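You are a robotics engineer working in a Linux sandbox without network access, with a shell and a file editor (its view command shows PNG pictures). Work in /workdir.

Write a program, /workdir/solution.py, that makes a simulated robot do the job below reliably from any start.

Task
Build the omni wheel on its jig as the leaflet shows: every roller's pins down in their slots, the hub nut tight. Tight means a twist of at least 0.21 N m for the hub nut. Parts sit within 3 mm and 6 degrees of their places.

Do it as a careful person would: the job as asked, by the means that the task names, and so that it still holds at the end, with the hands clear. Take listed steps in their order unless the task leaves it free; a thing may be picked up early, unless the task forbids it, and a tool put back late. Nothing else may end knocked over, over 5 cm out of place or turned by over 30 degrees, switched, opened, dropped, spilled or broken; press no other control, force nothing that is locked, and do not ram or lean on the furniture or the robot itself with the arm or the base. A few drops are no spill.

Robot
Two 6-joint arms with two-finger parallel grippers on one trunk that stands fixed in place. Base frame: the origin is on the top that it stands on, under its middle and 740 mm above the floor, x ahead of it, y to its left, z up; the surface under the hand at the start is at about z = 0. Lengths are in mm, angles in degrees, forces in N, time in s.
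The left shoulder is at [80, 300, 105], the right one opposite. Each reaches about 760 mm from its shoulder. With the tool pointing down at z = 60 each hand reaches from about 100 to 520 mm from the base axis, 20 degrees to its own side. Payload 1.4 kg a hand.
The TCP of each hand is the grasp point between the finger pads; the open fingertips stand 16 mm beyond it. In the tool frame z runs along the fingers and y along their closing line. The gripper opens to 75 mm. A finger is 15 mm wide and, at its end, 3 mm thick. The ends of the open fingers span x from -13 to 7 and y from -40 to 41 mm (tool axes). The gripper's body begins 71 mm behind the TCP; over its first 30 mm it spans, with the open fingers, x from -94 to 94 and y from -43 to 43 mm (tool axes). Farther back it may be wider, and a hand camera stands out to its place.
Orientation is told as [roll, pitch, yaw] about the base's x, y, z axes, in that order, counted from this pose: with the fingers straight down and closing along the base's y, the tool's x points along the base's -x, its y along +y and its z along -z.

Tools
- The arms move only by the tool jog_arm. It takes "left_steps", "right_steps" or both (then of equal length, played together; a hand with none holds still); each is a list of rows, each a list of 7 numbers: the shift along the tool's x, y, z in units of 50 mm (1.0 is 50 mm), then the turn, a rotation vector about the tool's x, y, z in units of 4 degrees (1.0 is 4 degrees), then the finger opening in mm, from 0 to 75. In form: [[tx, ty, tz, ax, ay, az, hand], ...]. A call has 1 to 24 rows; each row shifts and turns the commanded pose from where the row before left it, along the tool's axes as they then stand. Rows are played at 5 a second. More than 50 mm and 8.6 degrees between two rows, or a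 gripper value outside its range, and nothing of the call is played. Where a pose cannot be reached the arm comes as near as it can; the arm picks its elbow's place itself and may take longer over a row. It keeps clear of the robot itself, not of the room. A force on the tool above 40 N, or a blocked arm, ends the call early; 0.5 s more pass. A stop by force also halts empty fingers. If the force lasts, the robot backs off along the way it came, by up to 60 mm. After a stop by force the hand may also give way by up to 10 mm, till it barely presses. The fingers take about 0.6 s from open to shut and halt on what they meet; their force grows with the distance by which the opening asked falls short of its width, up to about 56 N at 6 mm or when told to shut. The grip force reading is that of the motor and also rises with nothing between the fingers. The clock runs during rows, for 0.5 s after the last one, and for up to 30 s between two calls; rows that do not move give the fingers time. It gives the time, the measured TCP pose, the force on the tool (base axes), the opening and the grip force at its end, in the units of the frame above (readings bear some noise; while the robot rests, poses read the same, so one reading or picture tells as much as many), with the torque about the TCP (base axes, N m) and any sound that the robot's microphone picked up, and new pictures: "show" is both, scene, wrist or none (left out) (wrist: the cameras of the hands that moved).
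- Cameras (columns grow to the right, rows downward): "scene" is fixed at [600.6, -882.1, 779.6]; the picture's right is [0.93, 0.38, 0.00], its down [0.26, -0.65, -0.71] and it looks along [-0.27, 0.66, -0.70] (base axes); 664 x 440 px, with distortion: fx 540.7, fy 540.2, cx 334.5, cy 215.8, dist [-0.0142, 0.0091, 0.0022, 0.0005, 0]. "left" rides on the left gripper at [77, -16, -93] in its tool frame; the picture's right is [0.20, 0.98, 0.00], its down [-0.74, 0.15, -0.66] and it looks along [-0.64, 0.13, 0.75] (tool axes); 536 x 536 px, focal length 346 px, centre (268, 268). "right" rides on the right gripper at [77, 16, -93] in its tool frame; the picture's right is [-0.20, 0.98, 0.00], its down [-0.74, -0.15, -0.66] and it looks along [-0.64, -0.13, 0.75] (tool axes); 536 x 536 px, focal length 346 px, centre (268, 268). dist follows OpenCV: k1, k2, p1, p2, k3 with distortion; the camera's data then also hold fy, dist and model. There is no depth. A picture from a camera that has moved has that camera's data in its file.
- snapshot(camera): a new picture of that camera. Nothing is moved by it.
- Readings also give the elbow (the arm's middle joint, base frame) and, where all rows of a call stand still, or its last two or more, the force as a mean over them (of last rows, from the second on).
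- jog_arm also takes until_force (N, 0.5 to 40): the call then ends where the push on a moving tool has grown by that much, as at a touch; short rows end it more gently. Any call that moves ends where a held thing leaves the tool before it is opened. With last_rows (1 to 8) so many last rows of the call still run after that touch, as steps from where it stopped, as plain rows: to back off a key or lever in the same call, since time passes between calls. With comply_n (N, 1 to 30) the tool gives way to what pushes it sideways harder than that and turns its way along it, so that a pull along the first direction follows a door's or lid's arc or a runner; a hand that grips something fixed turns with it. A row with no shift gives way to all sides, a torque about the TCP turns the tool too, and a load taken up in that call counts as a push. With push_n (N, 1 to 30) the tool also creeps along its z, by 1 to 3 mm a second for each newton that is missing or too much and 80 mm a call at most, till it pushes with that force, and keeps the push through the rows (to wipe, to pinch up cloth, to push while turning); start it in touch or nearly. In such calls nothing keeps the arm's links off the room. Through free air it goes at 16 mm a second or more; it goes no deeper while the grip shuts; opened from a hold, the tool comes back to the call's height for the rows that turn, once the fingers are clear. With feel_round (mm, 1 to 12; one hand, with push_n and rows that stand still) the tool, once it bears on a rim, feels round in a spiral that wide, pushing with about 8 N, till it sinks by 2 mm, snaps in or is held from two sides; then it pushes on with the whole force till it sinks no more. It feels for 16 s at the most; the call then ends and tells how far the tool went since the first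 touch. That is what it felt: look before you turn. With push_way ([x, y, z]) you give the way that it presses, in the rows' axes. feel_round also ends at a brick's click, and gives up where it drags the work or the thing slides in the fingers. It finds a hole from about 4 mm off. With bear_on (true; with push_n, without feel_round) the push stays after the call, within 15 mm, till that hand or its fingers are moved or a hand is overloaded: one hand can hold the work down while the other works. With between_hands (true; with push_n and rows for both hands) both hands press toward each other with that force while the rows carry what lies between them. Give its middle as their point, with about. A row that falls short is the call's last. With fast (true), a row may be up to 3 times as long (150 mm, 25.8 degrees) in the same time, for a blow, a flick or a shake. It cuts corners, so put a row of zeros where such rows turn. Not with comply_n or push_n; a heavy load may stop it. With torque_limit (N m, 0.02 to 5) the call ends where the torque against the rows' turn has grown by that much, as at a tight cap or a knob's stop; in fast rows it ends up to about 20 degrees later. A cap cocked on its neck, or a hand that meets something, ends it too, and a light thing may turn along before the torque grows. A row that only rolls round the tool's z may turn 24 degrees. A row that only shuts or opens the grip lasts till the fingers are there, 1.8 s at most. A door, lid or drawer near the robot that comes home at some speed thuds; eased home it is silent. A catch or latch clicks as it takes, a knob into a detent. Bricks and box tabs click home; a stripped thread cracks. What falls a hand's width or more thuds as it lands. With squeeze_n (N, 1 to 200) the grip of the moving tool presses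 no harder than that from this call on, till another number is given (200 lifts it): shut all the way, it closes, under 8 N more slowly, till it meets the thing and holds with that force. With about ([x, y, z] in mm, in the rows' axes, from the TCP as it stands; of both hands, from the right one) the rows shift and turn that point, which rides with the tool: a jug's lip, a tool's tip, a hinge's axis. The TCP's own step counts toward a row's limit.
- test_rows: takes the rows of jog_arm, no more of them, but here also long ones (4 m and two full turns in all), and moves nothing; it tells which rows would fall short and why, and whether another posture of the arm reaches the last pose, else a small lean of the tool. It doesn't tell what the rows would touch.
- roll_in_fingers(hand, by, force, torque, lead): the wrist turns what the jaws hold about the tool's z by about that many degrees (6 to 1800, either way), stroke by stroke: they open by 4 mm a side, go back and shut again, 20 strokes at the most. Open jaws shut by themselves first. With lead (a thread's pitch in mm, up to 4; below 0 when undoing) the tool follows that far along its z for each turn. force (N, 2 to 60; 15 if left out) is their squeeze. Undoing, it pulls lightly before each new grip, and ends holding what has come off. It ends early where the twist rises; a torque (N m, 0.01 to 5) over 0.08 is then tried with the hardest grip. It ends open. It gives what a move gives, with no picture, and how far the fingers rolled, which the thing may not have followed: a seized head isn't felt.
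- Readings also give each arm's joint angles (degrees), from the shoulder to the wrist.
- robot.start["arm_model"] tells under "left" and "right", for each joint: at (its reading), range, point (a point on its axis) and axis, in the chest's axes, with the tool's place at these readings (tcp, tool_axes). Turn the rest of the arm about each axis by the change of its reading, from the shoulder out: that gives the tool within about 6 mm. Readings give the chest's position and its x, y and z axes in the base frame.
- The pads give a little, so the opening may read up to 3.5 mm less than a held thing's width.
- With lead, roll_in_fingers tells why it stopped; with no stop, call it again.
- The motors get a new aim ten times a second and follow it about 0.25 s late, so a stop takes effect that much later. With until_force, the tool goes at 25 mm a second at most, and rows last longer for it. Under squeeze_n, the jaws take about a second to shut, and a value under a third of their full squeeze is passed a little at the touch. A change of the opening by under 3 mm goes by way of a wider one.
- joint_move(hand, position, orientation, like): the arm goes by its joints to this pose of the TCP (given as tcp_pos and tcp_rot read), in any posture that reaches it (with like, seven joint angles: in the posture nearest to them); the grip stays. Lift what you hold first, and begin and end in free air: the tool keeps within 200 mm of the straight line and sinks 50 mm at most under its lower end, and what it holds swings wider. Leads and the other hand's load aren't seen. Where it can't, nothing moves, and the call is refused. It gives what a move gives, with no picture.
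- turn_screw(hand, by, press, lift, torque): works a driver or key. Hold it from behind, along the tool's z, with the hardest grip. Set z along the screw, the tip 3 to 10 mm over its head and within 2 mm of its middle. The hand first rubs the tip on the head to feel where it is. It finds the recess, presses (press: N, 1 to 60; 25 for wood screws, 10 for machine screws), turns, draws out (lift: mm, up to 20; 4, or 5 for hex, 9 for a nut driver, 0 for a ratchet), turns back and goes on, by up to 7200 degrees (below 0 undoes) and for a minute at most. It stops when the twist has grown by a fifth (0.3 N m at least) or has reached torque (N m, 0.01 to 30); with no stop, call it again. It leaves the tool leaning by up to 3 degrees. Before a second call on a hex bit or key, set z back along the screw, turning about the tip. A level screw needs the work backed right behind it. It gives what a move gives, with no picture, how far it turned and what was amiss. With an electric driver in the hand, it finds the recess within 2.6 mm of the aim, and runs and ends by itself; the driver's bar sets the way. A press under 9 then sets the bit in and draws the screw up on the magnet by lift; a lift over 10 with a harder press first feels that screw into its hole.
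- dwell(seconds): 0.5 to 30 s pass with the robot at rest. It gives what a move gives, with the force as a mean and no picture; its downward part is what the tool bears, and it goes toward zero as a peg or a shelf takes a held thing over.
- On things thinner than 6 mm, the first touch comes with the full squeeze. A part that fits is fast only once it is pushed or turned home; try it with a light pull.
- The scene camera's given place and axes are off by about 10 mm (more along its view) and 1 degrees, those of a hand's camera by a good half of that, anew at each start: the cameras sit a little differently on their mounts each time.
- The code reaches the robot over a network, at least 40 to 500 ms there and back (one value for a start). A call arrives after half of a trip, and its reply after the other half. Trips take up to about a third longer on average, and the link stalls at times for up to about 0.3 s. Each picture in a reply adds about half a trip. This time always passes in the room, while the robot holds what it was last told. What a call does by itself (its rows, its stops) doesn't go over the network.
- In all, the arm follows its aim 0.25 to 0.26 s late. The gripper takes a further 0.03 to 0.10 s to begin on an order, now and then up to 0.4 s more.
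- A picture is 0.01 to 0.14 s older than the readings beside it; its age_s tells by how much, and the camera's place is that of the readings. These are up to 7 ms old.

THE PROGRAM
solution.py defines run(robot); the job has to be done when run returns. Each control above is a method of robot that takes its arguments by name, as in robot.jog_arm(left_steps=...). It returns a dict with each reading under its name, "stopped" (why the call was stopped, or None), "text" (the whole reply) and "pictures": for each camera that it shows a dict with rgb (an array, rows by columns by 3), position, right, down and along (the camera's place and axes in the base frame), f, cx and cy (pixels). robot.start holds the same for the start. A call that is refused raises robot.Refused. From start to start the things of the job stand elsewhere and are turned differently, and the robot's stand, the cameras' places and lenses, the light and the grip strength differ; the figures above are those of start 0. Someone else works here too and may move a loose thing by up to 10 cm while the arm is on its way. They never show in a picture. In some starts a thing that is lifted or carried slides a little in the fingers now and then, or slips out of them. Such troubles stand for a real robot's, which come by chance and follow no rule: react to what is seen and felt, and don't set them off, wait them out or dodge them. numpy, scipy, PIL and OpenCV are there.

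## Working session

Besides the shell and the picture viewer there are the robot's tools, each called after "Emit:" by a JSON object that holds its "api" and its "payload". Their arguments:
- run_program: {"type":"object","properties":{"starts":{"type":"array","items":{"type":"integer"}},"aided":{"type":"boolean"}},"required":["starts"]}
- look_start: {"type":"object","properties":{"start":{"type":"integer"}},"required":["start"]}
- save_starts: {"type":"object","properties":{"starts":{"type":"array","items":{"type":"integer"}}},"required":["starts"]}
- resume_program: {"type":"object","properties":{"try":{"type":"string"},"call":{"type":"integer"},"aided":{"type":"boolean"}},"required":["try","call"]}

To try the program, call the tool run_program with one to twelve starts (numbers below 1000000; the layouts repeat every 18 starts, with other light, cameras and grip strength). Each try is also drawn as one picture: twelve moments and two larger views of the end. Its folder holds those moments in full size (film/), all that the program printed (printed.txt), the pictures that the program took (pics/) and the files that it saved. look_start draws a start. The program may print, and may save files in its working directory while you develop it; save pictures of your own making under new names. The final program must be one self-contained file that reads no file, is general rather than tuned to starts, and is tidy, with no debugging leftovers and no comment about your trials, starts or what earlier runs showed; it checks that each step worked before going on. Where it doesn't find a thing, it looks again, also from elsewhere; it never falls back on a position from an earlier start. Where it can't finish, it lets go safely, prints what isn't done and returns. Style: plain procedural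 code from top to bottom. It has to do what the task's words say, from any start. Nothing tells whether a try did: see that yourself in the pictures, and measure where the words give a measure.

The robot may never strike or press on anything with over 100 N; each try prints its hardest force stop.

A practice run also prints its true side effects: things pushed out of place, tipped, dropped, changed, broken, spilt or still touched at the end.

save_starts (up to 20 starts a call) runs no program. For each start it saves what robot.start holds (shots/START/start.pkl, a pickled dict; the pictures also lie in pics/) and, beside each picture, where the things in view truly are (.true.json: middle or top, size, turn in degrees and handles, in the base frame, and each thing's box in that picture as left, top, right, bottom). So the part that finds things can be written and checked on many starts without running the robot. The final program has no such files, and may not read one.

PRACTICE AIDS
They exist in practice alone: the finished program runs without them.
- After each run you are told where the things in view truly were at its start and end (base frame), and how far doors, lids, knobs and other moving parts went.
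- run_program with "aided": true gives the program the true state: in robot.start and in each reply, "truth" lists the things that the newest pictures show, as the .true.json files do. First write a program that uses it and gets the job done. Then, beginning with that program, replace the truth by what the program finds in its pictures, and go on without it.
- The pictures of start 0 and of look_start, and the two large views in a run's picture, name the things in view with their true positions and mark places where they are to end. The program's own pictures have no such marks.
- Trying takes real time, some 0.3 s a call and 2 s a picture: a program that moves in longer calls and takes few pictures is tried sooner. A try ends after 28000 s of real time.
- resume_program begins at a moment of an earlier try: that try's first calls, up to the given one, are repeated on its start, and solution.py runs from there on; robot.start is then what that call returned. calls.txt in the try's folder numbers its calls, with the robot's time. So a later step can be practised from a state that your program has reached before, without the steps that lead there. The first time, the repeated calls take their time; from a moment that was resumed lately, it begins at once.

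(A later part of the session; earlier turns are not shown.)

```bash
cd /workdir; cat src/e_look.py
```

```text
# ---------------------------------------------------------------- looking

def look(robot, hand):
    return hand_view(robot.snapshot(camera=hand)['pictures'][hand], hand)


def look_at(robot, hand, point, distance=210, roll=None):
    """Brings a hand's camera over a point and gives its view, or None."""
    park(robot, OTHER[hand])
    eye = ARM[hand]['eye']
    ray = eye[:3, :3] @ unit(np.array([0, -0.42, 1]))
    spin, tilt, far = grid(np.arange(-108, 109, 18), np.arange(-24, 65, 8), distance * np.array([1, 1.25, 1.6]))
    turns = turn(2, azimuth(hand, point)) @ turn(1, -tilt) @ DOWN @ turn(2, spin)
    postures = posture_for(hand, shift(*point) @ turns @ shift(*-(eye[:3, 3] + ray * far[:, None]).T))
    cost = np.degrees(np.arccos(-(turns[:, :3, :3] @ ray)[:, 2])) + 40 * (far / distance - 1)
    cost += 0.1 * np.abs(postures - posture_now(hand)).max(1) if roll is None else 0.6 * np.abs(spin - roll)
    order = np.argsort(cost)
    order = order[slack(hand, postures[order]) > 4][:150]
    if len(order):
        body, fingers = gaps(hand, postures[order], 75, obstacles(hand))
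        free = (np.minimum(body, fingers).min(1) > 22) & (fingers[:, 0] > (45 if WORLD['wheel'] is not None else 59))
        for k in order[free][:6]:
            if not behind((tool_at(hand, postures[k]) @ eye)[:3, 3], np.array([point], float), room_solids())[0]:
                if travel(robot, hand, postures[k]):
                    return look(robot, hand)
    return None


def nearer_hands(point):
    return sorted(HANDS, key=lambda hand: abs(np.linalg.norm(np.subtract(point[:2], BASE[hand])) - 300))


def rate_shape(view, kind, guess, screens=(), tilt=3):
    """How well the hub, a plate or the nut fits near a guess, and its pose; None for that if it does not."""
    outline, best = shape_outline(view, kind, screens), (0.6, None)
    sigma = [10, 10, 10, tilt, tilt, 0.1 if kind == 'nut' else 6]
    for reach, yaws, spans in ((12, (0,), (4, 2, 2)), (36, (-4, 0, 4), (6, 4, 2, 2)), (60, (-8, -3, 3, 8), (8, 6, 4, 2, 2))):
        start = slide(view, outline, guess, reach, (0,) if kind == 'nut' else yaws)
        pose, share = fit(view, view['tones'], outline, guess, sigma, spans, start)
        count = len(drawn(view, pose, outline)[0])
        brass = sample(view['brass'], project(view, carry(pose, np.vstack([at_height(ring(9, 8), z) for z in (6, 14)])))).mean()
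        if share > best[0] and (count > 40 and brass > 0.2 if kind == 'nut' else count > 120):
            best = share, pose
        if best[0] > 0.8:
            break
    sketch(view, pose if best[1] is None else best[1], outline, f'{kind} {share:.2f} {count} r{reach} ' + ('NONE' if best[1] is None else f'{best[0]:.2f}'))  #DBG
    return best


def fit_shape(view, kind, guess, screens=()):
    return rate_shape(view, kind, guess, screens)[1]


def collar_evidence(view, pose):
    """By how many points the edges of the nut's collar that show in this pose outnumber those that fail to."""
    _, pixels, normals = drawn(view, pose, shape_outline(view, 'collar', [('nut', pose)]))
    if not len(pixels):
        return 0
    offsets, found = edge_offsets(view['tones'], pixels, normals, 2)
    return np.sum((found & (np.abs(offsets) < 1.2)) - 0.4)


def either_way_up(view, pose):
    """Of a nut's fit and that of the nut turned over, the one that has the collar on the right side."""
    over = pose @ shift(0, 0, 2 * NUT_MIDDLE) @ turn(0, 180)
    log('collar', lean(pose), collar_evidence(view, pose), collar_evidence(view, over))  #DBG
    return max((pose, over), key=lambda way: collar_evidence(view, way) + 5.5 * way[2, 2])


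def brass_overlap(view, pose):
    """How well the nut's silhouette in this pose and the brass about it cover each other."""
    pixels = project(view, carry(pose, NUT_RIMS))
    inside, about = (cv2.fillConvexPoly(np.zeros_like(view['brass']), cv2.convexHull(np.int32(corners + 0.5)), 1) > 0
                     for corners in (pixels, 2 * pixels - pixels.mean(0)))
    return view['brass'][inside].sum() / (inside.sum() + view['brass'][about & ~inside].sum() + 1)


def fit_loose_nut(view, place):
    """Pose of the nut that lies, any way up, with its middle about at this place; or None."""
    fits = [rate_shape(view, 'nut', place @ shift(0, 0, -NUT_MIDDLE))]
    if fits[0][0] < 0.75:
        yaw, tilt = grid(np.arange(0, 360, 10), (30, 60, 90, 120))
        higher = shift(*ray_to(view, project(view, place[None, :3, 3])[0], place[2, 3] + 5))
        guesses = higher @ turn(2, yaw) @ turn(1, tilt) @ shift(0, 0, -NUT_MIDDLE)
        fits += [rate_shape(view, 'nut', guess, tilt=8) for guess in sorted(guesses, key=lambda guess: -brass_overlap(view, guess))[:8]]
    fits = [(share + brass_overlap(view, pose) + 0.08 * (k == 0), pose) for k, (share, pose) in enumerate(fits) if pose is not None]
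    return either_way_up(view, max(fits, key=lambda found: found[0])[1]) if fits else None


def fit_roller(view, guess, sigma, spans, bare=False):
    """Pose of a roller near a guess, and how well it fits. It is first drawn in by its colour, over these spans."""
    outline = roller_outline(view, bare)
    rough, _ = fit(view, view['warmth'], outline, guess, sigma, spans)
    pose, share = fit(view, view['tones'], outline, guess, sigma, (3, 2, 2), rough)
    orange = sample(view['orange'], project(view, carry(pose, np.outer(np.arange(-8, 9, 2), [1, 0, 0])))).mean()
    return pose, share * min(len(drawn(view, pose, outline)[0]) / 40, 1) * min(2 * orange, 1)


def or_propped(view, pose, share):
    """A lying roller's fit or, if that is poor, a better one with one of its ends propped up."""
    pitches = (-36, -18, 18, 36) if 0.2 < share < 0.8 else ()
    fits = [fit_roller(view, pose @ turn(1, pitch), [8, 8, 6, 0.1, 10, 10], (12, 8, 5, 3)) for pitch in pitches]
    return max([(pose, share)] + [found for found in fits if found[1] > share + 0.12], key=lambda found: found[1])


def see_wheel(view, screens=()):
    """Measures the wheel in a view. Gives its pose, or None."""
    place = PLACES[WORLD['stage']]
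    pose = fit_shape(view, WORLD['stage'], WORLD['wheel'] @ place, screens)
    if pose is None:
        return None
    WORLD['last seen'], WORLD['seen by'] = pose @ inverse(place), view['hand']
    WORLD['wheel'] = level(WORLD['last seen'] @ shift(0, 0, JIG_TOP), 0)
    return WORLD['last seen']


def on_wheel(pose):
    return WORLD['wheel'] is not None and apart(pose, WORLD['wheel']) < RIM + 8


def fit_lying_roller(view, places):
    """Pose of a roller that lies, turned any way, at one of these places; or None."""
    fits = [fit_roller(view, place @ turn(2, yaw), [8, 8, 6, 0.1, 15 if on_wheel(place) else 0.3, 30], (12, 8, 5, 3))
            for place in places for yaw in range(0, 180, 36)]
    pose, share = or_propped(view, *max(fits, key=lambda f: f[1]))
    sketch(view, pose, roller_outline(view), f'r{share:.2f}')  #DBG
    return pose if share > 0.7 else None


def scan(view, kinds):
    """Renews the list of loose things of these kinds from a view; the fixed camera's are only hints."""
    eye, sure = view['pose'][:3, 3], view['hand'] is not None
    centre, reach = (ray_to(view, (268, 130), 0), 220) if sure else ((380, 0), 620)
    for kind in kinds:
        found = []
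        if kind in ('middle', 'cover'):
            places = [pose for _, pose in find_plates(view, kind, centre, reach) if not on_wheel(pose)][:2]
            places = [fit_shape(view, kind, pose) if sure else pose for pose in places]
            found = [pose for pose in places if pose is not None][:1]
        for place in find_blobs(view, kind) if kind in ('roller', 'nut') else []:
            part_of_wheel = WORLD['seated'] and behind(eye, place[None, :3, 3], [post(WORLD['wheel'], RIM + 4, 38, 90)])[0]
            if part_of_wheel or (sure and np.linalg.norm(place[:3, 3] - eye) > 420):
                continue
            if sure and kind == 'nut':
                place = fit_loose_nut(view, place)
            elif sure:
                place = fit_lying_roller(view, [place])
            if place is not None and -14 < place[2, 3] < 32:
                found.append(place if sure else level(place, IN_HOLDER * (kind == 'roller')))
        merge(view, kind, found)


def in_row(roller, pose):
    """Whether a place is in the same holder as a roller."""
    return (np.abs((inverse(roller) @ pose)[:2, 3]) < [8, 200]).all()


def merge(view, kind, found):
    """Puts what a view showed of one kind in place of what was known of it there."""
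    sure, kept = view['hand'] is not None, []
    for thing in WORLD['loose']:
        if thing['kind'] == kind and not (thing['sure'] and on_wheel(thing['pose'])):
            near = [pose for pose in found if apart(pose, thing['pose']) < (22 if kind == 'roller' else 35)]
            if near and thing['sure'] and not sure:
                found = [pose for pose in found if pose is not near[0]]
            else:
                points = at_height(ring(20, 6) + thing['pose'][:2, 3], 14)
                close = not sure or np.linalg.norm(points[0] - view['pose'][:3, 3]) < 330
                if near or (found and sure and kind != 'roller') or (close and in_sight(view, points).all()):
                    continue
        kept.append(thing)
    WORLD['loose'] = kept + [{'kind': kind, 'pose': pose, 'sure': sure, 'failed': 0} for pose in found]
    if sure and kind == 'roller':
        for pose in found:
            others = [cradle for cradle in WORLD['cradles'] if apart(cradle, pose) > 38]
            if len(others) < len(WORLD['cradles']) or any(40 < apart(pose, other) < 52 and in_row(pose, other) for other in found):
                WORLD['cradles'] = others + [level(pose, 0)]


def survey(robot, kinds, elsewhere=False):
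    """Parks the arms and looks over the bench with the fixed camera."""
    for hand in HANDS:
        park(robot, hand, elsewhere=elsewhere)
    view = WORLD['scene'] = scene_view(robot.snapshot(camera='scene')['pictures']['scene'])
    scan(view, kinds)
    return view


def sweep_spots(view):
    """Points that cover the bench, first those that the fixed camera cannot see and those near the middle."""
    x, y = grid(np.arange(-540, 541, 180), np.arange(-520, 0, 160))
    spots = carry(WORLD['leaflet'], np.c_[x, y + 0, np.full(len(x), 15)])
    spots = np.vstack([spots, carry(WORLD['leaflet'], np.array([[x, 50, 15] for x in (-500, -320, 320, 500)], float))])
    hidden = np.array([1 - in_sight(view, at_height(ring(55, 12) + spot[:2], 30)).mean() for spot in spots])
    cost = np.linalg.norm(spots - carry(WORLD['leaflet'], np.array([[0, -200, 15.0]])), axis=1) - 250 * hidden
    reach = np.min([np.linalg.norm(spots[:, :2] - BASE[hand], axis=1) for hand in HANDS], 0)
    return [spots[k] for k in np.argsort(cost) if 120 < reach[k] < 780]


def find_wheel(robot):
    """Finds the hub on its jig, first with the fixed camera, else with the hands' cameras."""
    scene = survey(robot, ())
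    WORLD['leaflet'] = find_leaflet(scene)[1]
    hints = [pose for _, pose in find_plates(scene, 'hub', (380, 0), 620)]
    for spot in [pose[:3, 3] + [0, 0, 40] for pose in hints] + sweep_spots(scene):
        for hand in nearer_hands(spot):
            view = look_at(robot, hand, spot, 300)
            if view is not None:
                for _, place in find_plates(view, 'hub', spot, 220)[:2]:
                    pose = fit_shape(view, 'hub', place)
                    if pose is not None and abs(pose[2, 3]) < 25:
                        WORLD['wheel'] = level(pose, 0)
                        calibrate(robot, hand, 30)
                        if hints and apart(hints[0], WORLD['wheel']) < 70:
                            rays = [[pose[:3, 3] + [0, 0, 45] - WORLD['camera']] for pose in (WORLD['wheel'], hints[0])]
                            fix = Rotation.align_vectors(*rays)[0].as_rotvec(degrees=True)
                            WORLD['scene_fix'] = shift(*WORLD['camera']) @ from_step(np.r_[0, 0, 0, fix]) @ shift(*-WORLD['camera'])
                            scene['pose'] = WORLD['scene_fix'] @ scene['pose']
                            WORLD['leaflet'] = find_leaflet(scene)[1]
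                        scan(scene, ('roller', 'middle', 'cover', 'nut'))
                        return calibrate(robot, OTHER[hand], 4)
                break
    raise RuntimeError('the hub was not found')


def calibrate(robot, hand, doubt):
    """Learns how far the arm is from its readings, by looking at the wheel, whose place is known within so many mm."""
    arm, wheel, sights = ARM[hand], WORLD['wheel'], []
    first = np.copysign(90, posture_now(hand)[5])
    for roll, distance in ((first, 260), (first, 170), (first / 3, 210), (-first / 3, 160), (-first, 190)):
        view = look_at(robot, hand, WORLD['wheel'][:3, 3] + [0, 0, HUB_FACE], distance, roll)
        if view is not None and follow_wheel(view):
            sights.append((arm['motors'], inverse(view['tool']) @ WORLD['last seen'] @ shift(0, 0, HUB_FACE)))

    def misses(x):
        arm['offset'] = x[:6].copy()
        arm['shift'] = (tool_at(hand, READY) - tool_at(hand, READY + x[:6]))[:3, 3] + x[6:9]
        WORLD['wheel'] = wheel @ shift(x[9], x[10], 0) @ turn(2, x[11])
        face = inverse(WORLD['wheel'] @ shift(0, 0, HUB_FACE))
        errors = [to_step(face @ tool_at(hand, true_posture(hand, motors)) @ seen) / [1, 1, 1, 0.4, 0.4, 0.4] for motors, seen in sights]
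        return np.concatenate(errors + [x / [0.4, 0.4, 0.6, 4, 3, 4, 1.5, 1.5, 1.5, doubt, doubt, doubt / 4]])

    misses(least_squares(misses, np.zeros(12), loss='soft_l1', f_scale=2).x)
    log('calib', hand, len(sights), arm['offset'], arm['shift'], to_step(WORLD['wheel']))  #DBG


def prepare(robot, hand):
    """Makes sure that the wheel's place is as this hand's own camera sees it."""
    if WORLD['seen by'] != hand:
        view = look_at(robot, hand, WORLD['wheel'][:3, 3] + [0, 0, HUB_FACE], 190)
        if view is not None:
            follow_wheel(view)
    park(robot, OTHER[hand])


def views_of_wheel(robot):
    """Views of the wheel from above, one after the other, from several sides."""
    point = WORLD['wheel'][:3, 3] + [0, 0, HUB_FACE + 10]
    hand = WORLD['seen by'] or nearer_hands(point)[0]
    for distance, roll in ((190, None), (230, 0), (290, 60), (290, -60)):
        view = look_at(robot, hand, point, distance, roll)
        if view is not None:
            yield view


def follow_wheel(view):
    """Measures the wheel in a view, also if it has been shifted. Tells whether it could."""
    stage, before = WORLD['stage'], WORLD['wheel']
    if see_wheel(view) is not None:
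        return True
    for pose in find_on_top(view, stage, before[:3, 3], PLACES[stage][2, 3], 130):
        turns = pose @ inverse(PLACES[stage]) @ turn(2, np.arange(0, 360, 72))
        WORLD['wheel'] = min(turns, key=lambda wheel: abs(heading(inverse(before) @ wheel)))
        if see_wheel(view) is not None:
            return True
    WORLD['wheel'] = before
    return False


def roller_is_seated(view, slot):
    """Whether the view shows a roller with both its pins down in these slots."""
    place = WORLD['last seen'] @ slot
    pose, share = fit_roller(view, place, [0.6, 0.6, 5, 0.1, 6, 1.5], (8, 5, 3))
    miss = to_step(inverse(place) @ pose)
    sketch(view, pose, roller_outline(view), f's{share:.2f}')  #DBG
    log('SEATED', miss, share)  #DBG
    return share > 0.6 and miss[2] + 0.35 * abs(miss[4]) < 3 and abs(miss[1]) < 2


def find_strays(view, kind):
    """Poses of the rollers or the nut that lie on the wheel or under it without being in a place."""
    view['unexplained'] = np.ones_like(view['orange'])
    barrel = np.vstack([at_height(ring(BARREL + 1.5, 12), x) for x in (-BARREL_HALF - 1.5, BARREL_HALF + 1.5)])[:, ::-1]
    for layer, k in WORLD['seated'] if kind == 'roller' else []:
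        pixels = project(view, carry(WORLD['last seen'] @ seat(layer, k), barrel))
        cv2.fillConvexPoly(view['unexplained'], cv2.convexHull(np.int32(pixels)), 0)
    face, found = {'hub': HUB_FACE, 'middle': HUB_FACE + MIDDLE_FACE, 'cover': HUB_FACE + MIDDLE_FACE + 8}[WORLD['stage']], []
    for patch in patches(view, kind, face):
        pixel = project(view, patch[None, :3, 3])[0]
        places = [place for place in (shift(*ray_to(view, pixel, z)) for z in (face + 11, face - 3, 19, face + 27)) if on_wheel(place)]
        if places and kind == 'roller':
            found.append(fit_lying_roller(view, places))
        elif places:
            found.append(next((pose for pose in (fit_loose_nut(view, place) for place in places) if pose is not None), None))
    return [pose for pose in found if pose is not None and on_wheel(pose)]


def list_strays(kind, poses):
    """Puts these in place of the loose things of a kind that were known to be on the wheel."""
    WORLD['loose'] = [t for t in WORLD['loose'] if t['kind'] != kind or not (t['sure'] and on_wheel(t['pose']))]
    WORLD['loose'] += [{'kind': kind, 'pose': pose, 'sure': True, 'failed': 0} for pose in poses]
    log('STRAYS', kind, [to_step(inverse(WORLD['wheel']) @ pose) for pose in poses])  #DBG


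def check_rollers(robot):
    """Looks which slots of the open layer hold a roller, and whether one lies about on the wheel."""
    layer, seated, seen = int(WORLD['stage'] == 'middle'), set(), 0
    expected = {place for place in WORLD['seated'] if place[0] == layer}
    for view in views_of_wheel(robot):
        if follow_wheel(view):
            seated |= {(layer, k) for k in range(5) if roller_is_seated(view, seat(layer, k))}
            WORLD['seated'] = [place for place in WORLD['seated'] if place[0] != layer] + sorted(seated)
            list_strays('roller', find_strays(view, 'roller'))
            seen += 1
            if expected <= seated or seen == 2:
                return
    if not seen:
        raise RuntimeError('the wheel cannot be seen')


def part_on_wheel(view, kind):
    """Pose of a plate or the nut that lies on the wheel, or None."""
    place = WORLD['last seen'] @ PLACES[kind]
    if kind == 'nut':
        see_wheel(view)
        pose = fit_shape(view, kind, WORLD['last seen'] @ PLACES[kind] @ shift(0, 0, THREAD_START))
        return pose if pose is not None else next(iter(find_strays(view, kind)), None)
    for guess in [place] + find_on_top(view, kind, place[:3, 3], place[2, 3] + 7, 50):
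        pose = fit_shape(view, kind, guess)
        if pose is not None and pose[2, 3] > place[2, 3] - 6:
            return pose
    return None


def is_in_place(kind, pose):
    """Whether a plate is down on its place, or the nut on the shaft."""
    if pose is None:
        return False
    miss = inverse(WORLD['last seen'] @ PLACES[kind]) @ pose
    log('IN PLACE', kind, to_step(miss))  #DBG
    if kind == 'nut':
        return apart(miss, np.eye(4)) < 4 and miss[2, 3] < THREAD_START + 5 and lean(miss) < 8
    return apart(miss, np.eye(4)) < 8 and miss[2, 3] < 2.2 and lean(miss) < 2 and abs((heading(miss) + 36) % 72 - 36) < 6


def check_part(robot, hand, kind):
    """Whether a plate or the nut is in its place. If it lies on the wheel otherwise, it is listed as loose."""
    pose = part_on_wheel(look(robot, hand), kind)
    for _, view in zip(range(0 if is_in_place(kind, pose) else 2), views_of_wheel(robot)):
        again = part_on_wheel(view, kind)
        pose = pose if again is None else again
        if again is not None:
            break
    list_strays(kind, [] if pose is None or is_in_place(kind, pose) else [pose])
    return is_in_place(kind, pose)


def find_loose(robot, kind):
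    """The loose things of a kind, each seen from close by. Searches if none is known."""
    def known():
        return [thing for thing in WORLD['loose'] if thing['kind'] == kind]

    def inspect(spot):
        for hand in nearer_hands(spot):
            view = look_at(robot, hand, spot, 230)
            if view is not None:
                return scan(view, (kind,))

    spots = None
    for attempt in range(40):
        while any(not thing['sure'] for thing in known()):
            hints = [thing for thing in known() if not thing['sure']]
            group = [thing['pose'][:3, 3] for thing in hints if apart(thing['pose'], hints[0]['pose']) < 200]
            inspect(np.mean(group, 0) if len(group) > 2 and not hints[0]['failed'] else group[0])
            hints[0]['failed'] += 1
            WORLD['loose'] = [thing for thing in WORLD['loose'] if thing['sure'] or thing['failed'] < 2]
        if known():
            return known()
        if attempt in (0, 2):
            spots = sweep_spots(survey(robot, (kind,), elsewhere=attempt == 2))
        elif attempt == 1 and kind in ('roller', 'nut'):
            for view in views_of_wheel(robot):
                if follow_wheel(view):
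                    list_strays(kind, find_strays(view, kind))
                if known():
                    break
        elif spots:
            inspect(spots.pop(0))
    raise RuntimeError(f'no loose {kind} was found')
```

```bash
cd /workdir; sed -n 1,300p src/g_job.py
```

```text
# ---------------------------------------------------------------- taking and putting

def see_loose(view, thing):
    """Measures a loose thing that the hand has come to. Tells whether it is about where it was."""
    before = thing['pose']
    if thing['kind'] == 'roller':
        tilt = 6 if on_wheel(before) or not lies_flat(thing) else 0.3
        pose, share = or_propped(view, *fit_roller(view, before, [8, 8, 6, 0.1, tilt, 10], (20, 12, 8, 5, 3)))
        sketch(view, pose, roller_outline(view), f'r{share:.2f}')  #DBG
        pose = pose if share > 0.7 else None
    else:
        pose = fit_shape(view, thing['kind'], before)
    if pose is not None and thing['kind'] == 'nut':
        pose = either_way_up(view, pose)
    if pose is None:
        thing['sure'] = False
        scan(view, (thing['kind'],))
        return False
    if thing['kind'] == 'roller' and in_holder(before) and lean(pose) < 7:
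        moved = shift(*(pose - before)[:2, 3], 0)
        WORLD['cradles'] = [moved @ cradle if in_row(before, cradle) else cradle for cradle in WORLD['cradles']]
        for other in WORLD['loose']:
            if other['kind'] == 'roller' and in_row(before, other['pose']):
                other['pose'] = moved @ other['pose']
    thing['pose'] = pose
    return apart(pose, before) < 16 and abs(heading(inverse(before) @ pose)) < 12 and lean(inverse(before) @ pose) < 15


def holding(hand):
    held = ARM[hand]['held']
    return held is not None and ARM[hand]['opening'] > (9 if held['kind'] == 'nut' else 15)


def see_held(view, bare=True):
    """Measures how the hand holds its load. Tells whether it could."""
    held = ARM[view['hand']]['held']
    guess = view['tool'] @ held['pose']
    if held['kind'] == 'roller':
        pose, share = fit_roller(view, guess, [2, 1, 2, 0.1, 2, 2], (), bare)
        if share < 0.85:
            fits = [fit_roller(view, guess @ turn(1, pitch), [4, 1.5, 4, 0.1, 6, 2], (14, 9, 5, 3), bare) for pitch in (0, 15, -15)]
            pose, share = max([(pose, share + 0.05)] + fits, key=lambda f: f[1])
        sketch(view, pose, roller_outline(view, bare), f'held {share:.2f}')  #DBG
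        pose = upright(pose, -view['tool'][:3, 2]) if share > 0.6 else None
    else:
        pose = fit_shape(view, held['kind'], guess)
    if pose is not None:
        held['pose'] = inverse(view['tool']) @ pose
    return pose is not None


def settle_on(robot, hand, target, point, tolerance, rounds=3):
    """Trims the posture, by the readings, until a frame on the tool is at the target."""
    for _ in range(rounds):
        miss = to_step(inverse(target) @ tool_now(hand) @ point)
        if np.hypot(*miss[:2]) < tolerance and abs(miss[2]) < 1.6 * tolerance and abs(miss[5]) < 2 * tolerance:
            return
        glide(robot, hand, [solve(hand, target, point, SHOULDER_AND_WRIST if abs(miss[2]) > tolerance else WRIST)])


def let_go(robot, hand, loose=True):
    """Opens the fingers and draws back along them. What they held is then to be looked for there."""
    held = ARM[hand]['held']
    if loose:
        pose = level(tool_now(hand) @ held['pose'], BARREL * (held['kind'] == 'roller'))
        WORLD['loose'].append({'kind': held['kind'], 'pose': pose, 'sure': False, 'failed': 0})
    set_grip(robot, hand, max(WIDTH[held['kind']], ARM[hand]['opening']) + 7, 3)
    ARM[hand]['held'] = None
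    move(robot, hand, tool_now(hand) @ shift(0, 0, -28))


def approach(robot, hand, thing, tool, opening, back, over):
    """Brings the tool near a pose at a thing: so far back along the fingers and so far over it.

    Gives that pose as the thing is seen from there, or None.
    """
    grip = inverse(resting(thing)) @ tool
    hovers = posture_for(hand, shift(0, 0, over) @ tool @ shift(0, 0, -np.arange(44 - over // 2, 20, -4)))
    thing['failed'] += 1
    if not travel(robot, hand, hovers[np.argmax(slack(hand, hovers) > 2)], opening, tool):
        return shun(hand, tool)
    for nearer in (True, False):
        if not see_loose(look(robot, hand), thing):
            log('take: not where it was')  #DBG
            return None if thing['sure'] else shun(hand, tool)
        goal = (level(thing['pose'], thing['pose'][2, 3]) if lies_flat(thing) else thing['pose']) @ grip
        log('take', thing['kind'], to_step(inverse(goal) @ tool_now(hand)), 'at', thing['pose'][:3, 3], thing['pose'][2, :3])  #DBG
        if nearer:
            move(robot, hand, shift(0, 0, over) @ goal @ shift(0, 0, -back))
    return goal


def close_in(robot, hand, goal):
    """Brings the fingertips the last bit of the way."""
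    pinch = shift(*(goal @ [0, 0, 11, 1])[:3])
    if np.linalg.norm((goal - tool_now(hand))[:3, 3]) > 12:
        move(robot, hand, goal)
    settle_on(robot, hand, pinch, inverse(goal) @ pinch, 0.9, 4)
    log('take settled', to_step(inverse(pinch) @ tool_now(hand) @ inverse(goal) @ pinch), posture_now(hand))  #DBG


def take(robot, hand, thing, hold):
    """Picks a thing up. Tells whether the hand now holds it."""
    kind, arm = thing['kind'], ARM[hand]
    held = holds(thing)[0][hold]
    tools, cost = (a[hold] for a in take_costs(hand, thing))
    if not np.isfinite(cost.min()):
        return False
    spare, back, over = (8, 20, 0) if kind == 'roller' else (16, 0, 8)
    goal = approach(robot, hand, thing, tools[cost.argmin()], WIDTH[kind] + spare, back, over)
    if goal is None:
        return False
    close_in(robot, hand, goal)
    set_grip(robot, hand, 0, squeeze_n=SQUEEZE[kind])
    WORLD['loose'] = [t for t in WORLD['loose'] if t is not thing]
    arm['held'], goal = {'kind': kind, 'pose': held}, tool_now(hand)
    if holding(hand):
        move(robot, hand, shift(0, 0, put_rise(kind, thing['pose'])) @ goal)
    if holding(hand) and see_held(look(robot, hand)):
        log('held', arm['opening'], to_step(inverse(held) @ arm['held']['pose']))  #DBG
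        arm['held']['from'] = goal @ arm['held']['pose']
        return True
    log('take: not held', arm['opening'])  #DBG
    shun(hand, goal)
    if holding(hand):
        move(robot, hand, goal, touch=True)
    let_go(robot, hand)
    return False


def draw_nearer(robot, thing):
    """Slides a thing that is too far to take towards an arm. Seen from afar, it may seem farther than it is."""
    plan = plan_pull(thing, 0) or plan_pull(thing, 12) or plan_pull(thing, 24)
    if plan is None:
        raise RuntimeError(f"the {NAMES[thing['kind']]} is out of reach")
    (hand, tool, pull), pinched = plan, thing['kind'] in ('middle', 'cover')
    prepare(robot, hand)
    goal = approach(robot, hand, thing, tool, PINCH_OPENING if pinched else 1, 20, 0 if pinched else 14)
    if goal is None:
        return
    if pinched:
        close_in(robot, hand, goal)
        set_grip(robot, hand, 0, squeeze_n=20)
        goal = tool_now(hand)
    else:
        move(robot, hand, shift(0, 0, 14) @ goal)
        goal = shift(0, 0, -3) @ goal
        move(robot, hand, goal, touch=True)
    look(robot, hand)  #DBG
    glide(robot, hand, along(hand, shift(*np.outer(pull[:3, 3], np.linspace(0.1, 1, 16))) @ goal), touch=True)
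    look(robot, hand)  #DBG
    log('pulled', to_step(inverse(pull @ goal) @ tool_now(hand)), ARM[hand]['opening'], ARM[hand]['force'])  #DBG
    if pinched:
        set_grip(robot, hand, PINCH_OPENING, 3)
    move(robot, hand, shift(0, 0, 30) @ tool_now(hand))
    thing.update(pose=pull @ thing['pose'], sure=False, failed=0)


def carry_over(robot, hand, place):
    """Carries the load to above a place. Gives the turn with which it will go there, or None."""
    held = ARM[hand]['held']
    tools, cost = (a[0] for a in put_costs(hand, held['kind'], place, held['pose'][None]))
    for k in np.argsort(cost)[:3]:
        above = shift(0, 0, put_rise(held['kind'], place)) @ tools[k]
        if np.isfinite(cost[k]) and holding(hand) and travel(robot, hand, posture_for(hand, above), onward=tools[k]) and holding(hand):
            return spins(held['kind'])[0][k]
        if holding(hand):
            shun(hand, tools[k] if np.isfinite(cost[k]) else held['from'] @ inverse(held['pose']))
    return None


def set_down(robot, hand, places):
    """Lays the load at the first of these places that the hand can bring it to, or else back where it was taken."""
    held = ARM[hand]['held']
    for place in places:
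        spin = carry_over(robot, hand, place)
        if spin is not None:
            place = place @ spin
            break
    else:
        place = held['from']
        above = posture_for(hand, shift(0, 0, put_rise(held['kind'], place)) @ place @ inverse(held['pose']))
        if holding(hand) and not (slack(hand, above) > 0 and travel(robot, hand, above)) and holding(hand):
            raise RuntimeError(f"the {NAMES[held['kind']]} cannot be laid down")
    if holding(hand):
        settle_on(robot, hand, shift(0, 0, put_rise(held['kind'], place)) @ place, held['pose'], 1)
        see_held(look(robot, hand))
        move(robot, hand, shift(0, 0, -2) @ place @ inverse(held['pose']), shake=TREMOR, touch=True)
        look(robot, hand)  #DBG
    let_go(robot, hand)
    look(robot, hand)  #DBG


def put_aside(robot, hand):
    """Lays a load that could not be mounted on the bench, or a roller back in its holder, to be taken anew."""
    held, places = ARM[hand]['held'], []
    log('PUT ASIDE', holding(hand))  #DBG
    if holding(hand):
        move(robot, hand, shift(0, 0, max(put_rise(held['kind'], tool_now(hand) @ held['pose']), 10)) @ tool_now(hand))
    if holding(hand) and not (held['kind'] == 'roller' and in_holder(held['from'])):
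        places = sorted(bare_spots(held['kind']), key=lambda place: put_costs(hand, held['kind'], place, held['pose'][None])[1].min())
    set_down(robot, hand, places[:6])


def right_nut(robot, thing):
    """Takes a toppled nut and sets it down a stage nearer to upright.

    From its face it goes onto its rim, and from there to a tilt at which it falls onto its collar.
    Where neither can be done, it goes to a handier place as it lies.
    """
    survey(robot, ())
    spots = sorted(bare_spots('nut'), key=lambda spot: apart(spot, thing['pose']) / 4 + min(
        abs(np.linalg.norm(spot[:2, 3] - BASE[hand]) - 330) for hand in HANDS))
    ways = [(tilt, spot @ turn(2, yaw) @ grounded(turn(1, tilt))) for spot in spots[:18:3] for yaw in range(0, 360, 30) for tilt in RIGHTING]
    costs = transfer_costs([thing], [place for _, place in ways], thing)[0] + np.reshape([RIGHTING[tilt] for tilt, _ in ways], (-1, 1, 1))
    if not np.isfinite(costs).any():
        raise RuntimeError('the nut has toppled where it cannot be taken')
    way, side, hold = np.unravel_index(costs.argmin(), costs.shape)
    log('RIGHTING', lean(thing['pose']), '->', ways[way][0], costs.min(), HANDS[side], hold, ways[way][1][:3, 3])  #DBG
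    prepare(robot, HANDS[side])
    if take(robot, HANDS[side], thing, hold):
        set_down(robot, HANDS[side], [ways[k][1] for k in np.argsort(costs[:, side, hold])[:6]])


def fetch(robot, kind, slots, later=()):
    """Takes a thing that suits one of the slots, leaving those that the later slots need.

    Gives the hand and the slot's index, or None if it has to be tried again.
    """
    things = find_loose(robot, kind)
    things = [thing for thing in things if on_wheel(thing['pose'])] or things
    costs = transfer_costs(things, [WORLD['wheel'] @ slot for slot in [*slots, *later]], things[0] if len(things) == 1 else None)
    best = costs.min((2, 3))
    due = np.arange(best.shape[1]) < len(slots)
    pairs = zip(*linear_sum_assignment(np.minimum(best, 200) * (1 + 0.1 * due) - 1000 * due))
    row, index = min((pair for pair in pairs if pair[1] < len(slots)), key=lambda pair: best[pair])
    thing, costs, spots = things[row], costs[row, index] - 8 * things[row]['failed'], None
    log('PLAN', kind, costs.min(), thing['pose'][:3, 3], index)  #DBG
    easiest = min(take_costs(hand, thing)[1].min() for hand in HANDS)
    far = min(np.linalg.norm(thing['pose'][:2, 3] - BASE[hand]) for hand in HANDS) > 580
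    if far and easiest > 2 * AWKWARD and not in_holder(thing['pose']):
        return draw_nearer(robot, thing)
    if toppled(thing):
        return right_nut(robot, thing)
    if costs.min() > AWKWARD * (4 if kind == 'roller' else 1):     # on the bare bench a roller may roll away
        survey(robot, ())
        places = bare_spots(kind)
        if places:
            first = transfer_costs([dict(thing, failed=0)], places, thing)[0]
            second = transfer_costs([dict(thing, pose=place, failed=0) for place in places], [WORLD['wheel'] @ slots[index]], thing)[:, 0]
            total = first.min((1, 2)) + second.min((1, 2))
            log('RELAY', total.min(), places[total.argmin()][:3, 3])  #DBG
            if total.min() < costs.min() - 4:
                costs, spots = first[total.argmin()], [places[k] for k in np.argsort(total)[:6]]
    if not np.isfinite(costs.min()):
        log('NOPLAN')  #DBG
        for other in WORLD['loose']:
            if apart(other['pose'], thing['pose']) < 110:
                other.update(sure=False, failed=0)
        WORLD['cradles'] = [cradle for cradle in WORLD['cradles'] if not 10 < apart(cradle, thing['pose']) < 110]
        return None
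    side, hold = np.unravel_index(costs.argmin(), costs.shape)
    hand = HANDS[side]
    prepare(robot, hand)
    if not take(robot, hand, thing, hold):
        return None
    if spots is not None:
        return set_down(robot, hand, spots)
    return hand, index


# ---------------------------------------------------------------- mounting

LEAD = 1.0                # a held roller looks farther from the camera than it is: by about so much along its axis
NUDGES = np.array([[0, 0], [0.7, 0], [-0.7, 0], [0, 0.7], [0, -0.7], [1.3, 0], [-1.3, 0]])


def measure(robot, hand, slot, bare=True):
    """Looks at the load and the wheel. Gives the load's target, its frame on the tool and how far it is off."""
    view, held = look(robot, hand), ARM[hand]['held']
    see_held(view, bare)
    load = view['tool'] @ held['pose'] @ held['unrolled']
    if held['kind'] in ('roller', 'nut') or load[2, 3] > SHAFT_STEP + 5:     # lower down a plate hides the wheel
        see_wheel(view, [(held['kind'], load)] * (held['kind'] != 'roller'))
    if held['kind'] in ('roller', 'nut') and WORLD['seen by'] != hand:
        follow_wheel(view)
    target = WORLD['last seen'] @ slot
    miss = to_step(inverse(target) @ load)
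    log('   miss', miss, 'held', to_step(held['pose'])[:3], 'wheel', to_step(WORLD['last seen']), ARM[hand]['force'], ARM[hand]['opening'])  #DBG
    return target, inverse(view['tool']) @ load, miss


def line_up(robot, hand, slot, height, tolerance):
    """Brings the load to this height right above its slot. Gives the last measurement, or None."""
    for tries_left in range(6, -1, -1):
        if not holding(hand):
            return None
        target, point, miss = measure(robot, hand, slot)
        goal = target @ shift(0, 0, height)
        if WORLD['seen by'] != hand and tries_left < 5:
```

```bash
cd /workdir; sed -n 301,600p src/g_job.py; cat src/z_dbg.py; cat w/t63.py; cat w/harness_nut.txt
```

```text
            return None
        if not tries_left:
            break
        if WORLD['seen by'] != hand:
            move(robot, hand, shift(0, 0, 12) @ tool_now(hand))
        elif abs(miss[2] - height) > 5 or np.hypot(*miss[:2]) > 6 or np.hypot(*miss[3:5]) > 2.5:
            move(robot, hand, goal @ inverse(point))
        elif abs(miss[2] - height) > 2:
            glide(robot, hand, [solve(hand, goal, point, SHOULDER_AND_WRIST)], shake=TREMOR)
        elif np.hypot(*miss[:2]) > tolerance or abs(miss[5]) > min(2 * tolerance, 1.4):
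            glide(robot, hand, [solve(hand, goal, point, WRIST)], shake=TREMOR)
        else:
            break
    return (target, point, miss) if np.hypot(*miss[:2]) < 3 else None


def sink(robot, hand, slot, sight, height, limit):
    """Lowers the load to this height. Gives the last measurement, or None if it stays above the limit."""
    for wiggle in (1, 1.5, 2)[:2 if height else 3]:
        target, point, miss = sight
        goal = target @ shift(0, 0, height - wiggle + (height > 0))
        way = straight(hand, goal @ inverse(point), 6) if miss[2] - height > 12 else [solve(hand, goal, point, SHOULDER_AND_WRIST)]
        glide(robot, hand, way, shake=TREMOR * wiggle, touch=True)
        log('  sink', height, wiggle)  #DBG
        if not holding(hand):
            break
        sight = measure(robot, hand, slot, bare=False)
        if sight[2][2] < (limit if height or wiggle > 1 else 2.2):
            return sight
    return None


def descent(hand, kind, slot):
    """The stages of a load's way down: height and tolerance for lining up, the heights to sink to with their limits, the nudges."""
    if kind == 'roller':
        return [(15.5, 0.5, [(7, 10.5), (0, 4)], shift(ARM[hand]['lead'] + np.array([0, 0.7, -0.7, 1.4, -1.4, 0.35, -0.35]), 0, 0))]
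    tip, step = SHAFT_TOP - slot[2, 3], SHAFT_STEP - slot[2, 3]
    if kind == 'nut':
        return [(tip + 4, 0.4, [(tip - 4.5, tip - 2), (THREAD_START, THREAD_START + 4)], shift(*0.7 * NUDGES.T, 0))]
    onto_shaft = [(tip - 10, tip - 5)] + [(step - 4, step - 1)] * (kind == 'middle')
    return [(tip + 4, 0.8, onto_shaft, shift(*NUDGES.T, 0)), (11, 1.3, [(0, 2.2)], turn(2, NUDGES[:, 0] + NUDGES[:, 1] / 2))]


def mount(robot, hand, slot):
    """Lowers the load onto its place on the wheel and lets go. What does not go down is laid aside."""
    kind = ARM[hand]['held']['kind']
    spin = carry_over(robot, hand, WORLD['wheel'] @ slot)
    if spin is None:
        return put_aside(robot, hand)
    slot, WORLD['seen by'] = slot @ turn(2, heading(spin)), None
    ARM[hand]['held']['unrolled'] = inverse(spin) @ turn(2, heading(spin))
    for clear, tolerance, heights, nudges in descent(hand, kind, slot):
        for nudge in nudges:
            log(' line up', clear, to_step(nudge))  #DBG
            sight = line_up(robot, hand, slot @ nudge, clear, tolerance)
            for height, limit in heights:
                sight = sight and sink(robot, hand, slot @ nudge if height or kind == 'roller' else slot, sight, height, limit)
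            if sight or not holding(hand) or WORLD['seen by'] is None:
                break
        if not sight:
            if holding(hand):
                shun(hand, WORLD['wheel'] @ slot @ inverse(ARM[hand]['held']['pose']))
            return put_aside(robot, hand)
    if kind == 'roller':
        ARM[hand]['lead'] = (ARM[hand]['lead'] + nudge[0, 3]) / 2
    let_go(robot, hand, loose=False)
    return True


def fill_layer(robot, layer):
    """Lays rollers into the five pairs of slots, until a look at the whole wheel shows all of them down."""
    for _ in range(24):
        empty = [k for k in range(5) if (layer, k) not in WORLD['seated']]
        strays = [t for t in WORLD['loose'] if t['kind'] == 'roller' and t['sure'] and on_wheel(t['pose']) and t['pose'][2, 3] > JIG_TOP]
        if not empty and not strays:
            return
        checkpoint(robot, f'roller{layer}{5 - len(empty)}')  #DBG
        fetched = fetch(robot, 'roller', [seat(layer, k) for k in empty or [0]], [seat(1, k) for k in range(5 - 5 * layer)])
        if fetched and not empty:
            put_aside(robot, fetched[0])
        elif fetched:
            hand, k = fetched[0], empty[fetched[1]]
            view = mount(robot, hand, seat(layer, k)) and look(robot, hand)
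            seated = view and see_wheel(view) is not None and roller_is_seated(view, seat(layer, k))
            if seated:
                WORLD['seated'].append((layer, k))
            if not seated or len(empty) == 1:
                check_rollers(robot)
    raise RuntimeError('the rollers do not go down into their slots')


def add_part(robot, kind):
    """Sets a plate or the nut onto the shaft. Tells whether it is in its place."""
    for _ in range(8):
        checkpoint(robot, kind)  #DBG
        fetched = fetch(robot, kind, [PLACES[kind]])
        if fetched:
            mount(robot, fetched[0], PLACES[kind])
            if check_part(robot, fetched[0], kind):
                WORLD['loose'] = [thing for thing in WORLD['loose'] if thing['kind'] != kind]
                return True
            if not any(thing['kind'] == kind and thing['sure'] for thing in WORLD['loose']):
                break
    return False


# ---------------------------------------------------------------- the nut

TWIST = 0.45              # N m to be read at rest: well over the 0.21 asked for, as the reading bears friction


def nut_height(robot, hand, guess):
    """How far above the cover the nut sits on the shaft, or None."""
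    view = look(robot, hand)
    place = PLACES['nut'] @ shift(0, 0, guess)
    wheel = see_wheel(view, [('nut', WORLD['last seen'] @ place)])
    pose = None if wheel is None else fit_shape(view, 'nut', wheel @ place)
    log('nut', true('hub nut'), None if wheel is None else to_step(wheel))  #DBG
    return (inverse(wheel @ PLACES['nut']) @ pose)[2, 3] if is_in_place('nut', pose) else None


def twist(hand, nut):
    """The torque, in N m, with which the hand turns the nut clockwise."""
    lever = (tool_now(hand) - nut)[:3, 3] / 1000
    return (ARM[hand]['torque'] + np.cross(lever, ARM[hand]['force']))[2]


def run_down(robot, hand, nut, poses, nearly_down):
    """Turns the gripped nut through these poses of the tool. Tells whether it resisted.

    Nearly down, the twist is read at rest every few degrees, lest the fingers slide off.
    """
    if nearly_down:
        pieces = [poses[k:k + 2] for k in range(0, len(poses), 2)]
        return any(not glide(robot, hand, along(hand, piece), touch=True) or twist(hand, nut) > 0.15 for piece in pieces)
    return not glide(robot, hand, along(hand, poses), touch=True, torque_limit=0.15) or twist(hand, nut) > 0.15


def pull_tight(robot, hand, nut, hold):
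    """Turns the gripped nut on in small steps. Gives the greatest twist that was read."""
    most = 0
    for angle in range(4, 41, 4):
        if not glide(robot, hand, along(hand, nut @ shift(0, 0, -1.5) @ turn(2, [-angle]) @ inverse(hold)), touch=True):
            break
        most = max(most, twist(hand, nut))
        log('  twist', angle, twist(hand, nut), heading(inverse(nut) @ tool_now(hand) @ hold), ARM[hand]['opening'])  #DBG
        if most > TWIST or (angle >= 12 and most < 0.09):
            break
    return most


def tighten_nut(robot):
    """Runs the nut down stroke by stroke and pulls it tight. Gives the twist that was read."""
    checkpoint(robot, 'tighten')  #DBG
    thing = {'kind': 'nut', 'pose': WORLD['wheel'] @ PLACES['nut'] @ shift(0, 0, THREAD_START), 'sure': True, 'failed': 0}
    WORLD['loose'].append(thing)
    hand, hold, first, span = plan_strokes(thing)
    log('strokes', hand, to_step(hold), first, span)  #DBG
    prepare(robot, hand)
    slot, angles = PLACES['nut'] @ turn(2, first), np.linspace(0, span, int(span / 7.5) + 2)
    strokes = along(hand, WORLD['wheel'] @ slot @ turn(2, -angles) @ inverse(hold))
    park(robot, OTHER[hand], sum((arm_solids(hand, posture) for posture in strokes[::4]), []))
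    hover = WORLD['wheel'] @ slot @ shift(0, 0, THREAD_START) @ inverse(hold) @ shift(0, 0, -28)
    if span < 24 or not travel(robot, hand, posture_for(hand, hover), STROKE_OPENING):
        raise RuntimeError('there is no room to turn the nut')
    height, press, drift, snug, unseen = THREAD_START, 1.5, None, False, 0
    for _ in range(int(3600 / span) + 12):
        seen = nut_height(robot, hand, height)
        unseen = unseen + 1 if seen is None else 0
        if unseen > 3:
            break
        if seen is not None:
            press, height = (min(press + 0.5, 4) if seen > height - 0.15 and seen > 2 else 1.5), seen
        wheel = WORLD['last seen']
        nut = level(wheel @ slot, (wheel @ slot)[2, 3] + height)
        if np.linalg.norm((tool_now(hand) @ hold - nut)[:3, 3]) > 6:
            move(robot, hand, nut @ inverse(hold))
        settle_on(robot, hand, nut, hold, 1.2, 2)
        set_grip(robot, hand, 0, squeeze_n=200 if snug else 35)
        log('regrip', to_step(inverse(nut) @ tool_now(hand) @ hold), ARM[hand]['opening'])  #DBG
        ARM[hand]['held'] = {'kind': 'nut', 'pose': hold}
        poses = shift(*np.outer(np.zeros(3) if drift is None else drift, angles / span)) @ nut @ turn(2, -angles) @ inverse(hold)
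        gripped = 25 < ARM[hand]['opening'] < 32
        if gripped and snug:
            reached = pull_tight(robot, hand, nut, hold)
            if reached > TWIST and height < 1.5:
                let_go(robot, hand, loose=False)
                return reached
            if reached > TWIST:     # it binds before it is down: ease it back
                glide(robot, hand, along(hand, nut @ turn(2, [0, 6, 12]) @ inverse(hold)), touch=True)
            snug = reached > 0.12
        elif gripped:
            snug = run_down(robot, hand, nut, shift(0, 0, -press) @ poses[1:], height < 1.7)
            log('turned', snug, twist(hand, nut), ARM[hand]['opening'], to_step(inverse(nut) @ tool_now(hand) @ hold))  #DBG
        set_grip(robot, hand, STROKE_OPENING, 3)
        ARM[hand]['held'] = None
        step = np.abs((poses - tool_now(hand))[:, :3, :3]).sum((1, 2)).argmin()
        if drift is None and step == len(poses) - 1 and nut_height(robot, hand, height) is not None:
            drift = ((WORLD['last seen'] - wheel) @ [0, 0, JIG_TOP, 1])[:3]
        glide(robot, hand, along(hand, poses[max(step - 1, 0)::-1]))
    move(robot, hand, tool_now(hand) @ shift(0, 0, -28))
    raise RuntimeError('the nut does not get tight')


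# ---------------------------------------------------------------- the job

def set_up(robot):
    """Reads the start, finds each hand's camera on its mount and the leaflet, and lifts the hands."""
    start, scene = robot.start, robot.start['pictures']['scene']
    WORLD.update({'leaflet': None, 'wheel': None, 'seen by': None, 'stage': 'hub', 'seated': [], 'loose': [], 'cradles': [],
                  'edges': {}, 'gain': colour_gain(scene), 'scene_fix': np.eye(4), 'camera': np.array(scene['position'], float)})
    for hand in HANDS:
        ARM[hand] = {'offset': np.zeros(6), 'shift': np.zeros(3), 'grip': 75.0, 'held': None, 'parked': False, 'shunned': [], 'lead': LEAD}
    note(start)
    for hand in HANDS:
        picture, arm = start['pictures'][hand], ARM[hand]
        arm['gain'] = colour_gain(picture)
        arm['eye'], _ = find_eye(make_view(picture, arm['gain'], camera_pose(picture)), read_pose(start, hand), arm['opening'])
        take_aim(start, hand)
    WORLD['leaflet'] = find_leaflet(scene_view(scene))[1]
    for hand in HANDS:
        glide(robot, hand, [raised(hand, posture_now(hand), 175)])


def add_layer(robot, layer, plate):
    """Five rollers and the plate over them. If the plate does not go down, the rollers are checked again."""
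    for _ in range(4):
        fill_layer(robot, layer)
        if add_part(robot, plate):
            WORLD['stage'] = plate
            return
        check_rollers(robot)
    raise RuntimeError(f'the {NAMES[plate]} does not go down')


def build(robot):
    set_up(robot)
    find_wheel(robot)
    add_layer(robot, 0, 'middle')
    add_layer(robot, 1, 'cover')
    if not any(add_part(robot, 'nut') for _ in range(4)):
        raise RuntimeError('the nut does not go onto the shaft')
    return tighten_nut(robot)


def withdraw(robot, hand):
    """Lays down what the hand may still hold and folds the arm away."""
    held = ARM[hand]['held']
    try:
        if held is not None and 'from' in held:
            put_aside(robot, hand)
        elif held is not None:
            let_go(robot, hand)
        park(robot, hand)
    except (RuntimeError, robot.Refused) as trouble:
        print(f'The {hand} hand stays where it is: {trouble}.')


def run(robot):
    try:
        print(f'The wheel is built; the nut took a twist of {build(robot):.2f} N m.')
    except Exception as trouble:
        import traceback; log('TROUBLE', traceback.format_exc())  #DBG
        plates = {'hub': 'both plates', 'middle': 'the cover plate', 'cover': 'no plate'}[WORLD.get('stage', 'hub')]
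        print(f"Not finished: {trouble}. Still to mount: {10 - len(WORLD.get('seated', []))} rollers and {plates}; the nut is not tight.")
    for hand in HANDS:
        withdraw(robot, hand)
import pickle as _pk, time as _tm, os as _os, copy as _cp  #DBG
MOVES = []; _LOG = []; _SK = {}; _ST = {'calls': 0, 'n': 0}  #DBG
np.set_printoptions(suppress=True, linewidth=200, precision=int(_os.environ.get("PR",1)), floatmode='fixed')  #DBG
def log(*a):  #DBG
    line = f"{WORLD.get('time', 0):6.1f} c{_ST['calls']} p{_ST['n']} " + ' '.join(f'{x:.2f}' if isinstance(x, (float, np.floating)) else str(x) for x in a)  #DBG
    with open('log.txt', 'a') as f: f.write(line + '\n')  #DBG
def sketch(view, pose, outline, tag):  #DBG
    if 'n' not in view: view['n'] = _ST['n']  #DBG
    _SK.setdefault(view['n'], []).append((tag, drawn(view, pose, outline)[1].astype('f2'), pose))  #DBG
class _Watch:  #DBG
    def __init__(s, r): s.r = r; s.start = r.start; s.Refused = r.Refused  #DBG
    def __getattr__(s, name):  #DBG
        def call(**kw):  #DBG
            _ST['calls'] += 1; out = getattr(s.r, name)(**kw)  #DBG
            if name == 'snapshot':  #DBG
                _ST['truth'] = out.get('truth')  #DBG
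                _ST['n'] += 1; pic = out['pictures'][kw['camera']]  #DBG
                cv2.imwrite(f"v{_ST['n']:03d}.png", pic['rgb'][..., ::-1])  #DBG
                _LOG.append((_ST['n'], kw['camera'], {k: v for k, v in pic.items() if k != 'rgb'}, _cp.deepcopy(ARM), _cp.deepcopy({k: v for k, v in WORLD.items() if k not in ('edges', 'scene')})))  #DBG
            return out  #DBG
        return call  #DBG
def true(name): return [(t['centre'], t['yaw']) for t in (_ST.get('truth') or []) if t['name'] == name] if isinstance(_ST.get('truth'), list) else str(_ST.get('truth'))[:300]  #DBG
def watch(robot): return _Watch(robot)  #DBG
def checkpoint(robot, tag):  #DBG
    _ST['tag'] = tag; log('CHECKPOINT', tag, f'cpu {_tm.process_time():.0f}'); _pk.dump((ARM, dict(WORLD, edges={}), _ST), open(f"cp{_ST['calls']}.pkl", 'wb')); dump()  #DBG
def resumed(robot):  #DBG
    if not RESUME: return False  #DBG
    a, w, s = _pk.loads(RESUME); ARM.update(a); WORLD.update(w); _ST.update(s); WORLD['edges'] = {}; [x.setdefault('lead', LEAD) for x in a.values()]; return True  #DBG
def dump(): _pk.dump((MOVES, _LOG, _SK), open('dbg.pkl', 'wb'))  #DBG
def _skip(f, done):  #DBG
    return lambda *a: None if done(*a) else f(*a)  #DBG
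_run = run  #DBG
def run(robot):  #DBG
    global set_up, find_wheel, add_layer, add_part  #DBG
    robot = watch(robot)  #DBG
    if resumed(robot):  #DBG
        set_up = find_wheel = lambda r: None  #DBG
        add_layer = _skip(add_layer, lambda r, l, k: WORLD['stage'] in (k, 'cover'))  #DBG
        if _ST.get('tag') == 'tighten': add_part = lambda r, k: True  #DBG
    try:  #DBG
        _run(robot); checkpoint(robot, 'end')  #DBG
    finally: dump()  #DBG
from t62 import *
g['log']=lambda *a:None
ims=[]
for run,ns in (('023:8',[49,51,53,58,59,61,62,66]),('023:11',[58,60,65,66,68,70,71,75]),('023:0',[58,60]),('016:28',[174,175]),('022:74',[183,190])):
    d,L,S=run_data(run)
    for n in ns:
        v=view_of(d,L,n);WORLD['edges']={};WORLD['loose']=[]
        if v['hand'] is None: continue
        g['_SK'].clear();t=time.time();B=find_blobs(v,'nut');scan(v,('nut',))
        print(run,n,len(B),f'{time.time()-t:.1f}',[s[0].split()[-1] for s in g['_SK'].get(n,[])],[(carry(x['pose'],np.array([[0,0,7.5]]))[0],x['pose'][:3,2]) for x in WORLD['loose']])
        for P in [x['pose'] for x in WORLD['loose']] or B or patches(v,'nut',10): ims.append(over(d,n,v,P,f'{run} {n}'+('' if WORLD['loose'] else ' MISS')))
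mont(ims,6)

def build(robot):
    rng = np.random.default_rng(int(abs(robot.start['left_tcp_pos'][2]) * 10))
    set_up(robot)
    find_wheel(robot)
    for trial, (tilt, height) in enumerate(TRIALS + [None and 0 or (None, None)]):
        for attempt in range(8):
            checkpoint(robot, 'nut')
            fetched = fetch(robot, 'nut', [PLACES['nut']])
            log('TRUE', [t for t in (_ST.get('truth') or []) if t['name'] == 'hub nut'])
            if fetched:
                break
        log('TRIAL DONE', trial, attempt, bool(fetched))
        if not fetched or tilt is None:
            break
        hand = fetched[0]
        spots = bare_spots('nut')
        spots = [s for s in spots if distances(s[None, None, :3, 3] + [0, 0, 10], np.array([25.]), standing_solids())[:, 1:].min() > 35] or spots
        held = ARM[hand]['held']['pose']
        if height:
            places = [spots[k] @ shift(0, 0, height) @ turn(2, rng.uniform(0, 360)) @ grounded(turn(1, tilt)) for k in rng.integers(len(spots), size=150)]
        else:
            places = [spots[k] @ turn(2, rng.uniform(0, 360)) @ grounded(turn(1, tilt)) for k in rng.integers(len(spots), size=150)]
        places.sort(key=lambda p: put_costs(hand, 'nut', p, held[None])[1].min() // 10)
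        log('TOPPLE', tilt, height, put_costs(hand, 'nut', places[0], held[None])[1].min(), places[0][:3, 3])
        set_down(robot, hand, places[:4])
        log('TRUE', [t for t in (_ST.get('truth') or []) if t['name'] == 'hub nut'])
    return 0
TRIALS = [(90, 25), (135, 70), (90, 25), (120, 130), (20, 130), (40, 160)]
```

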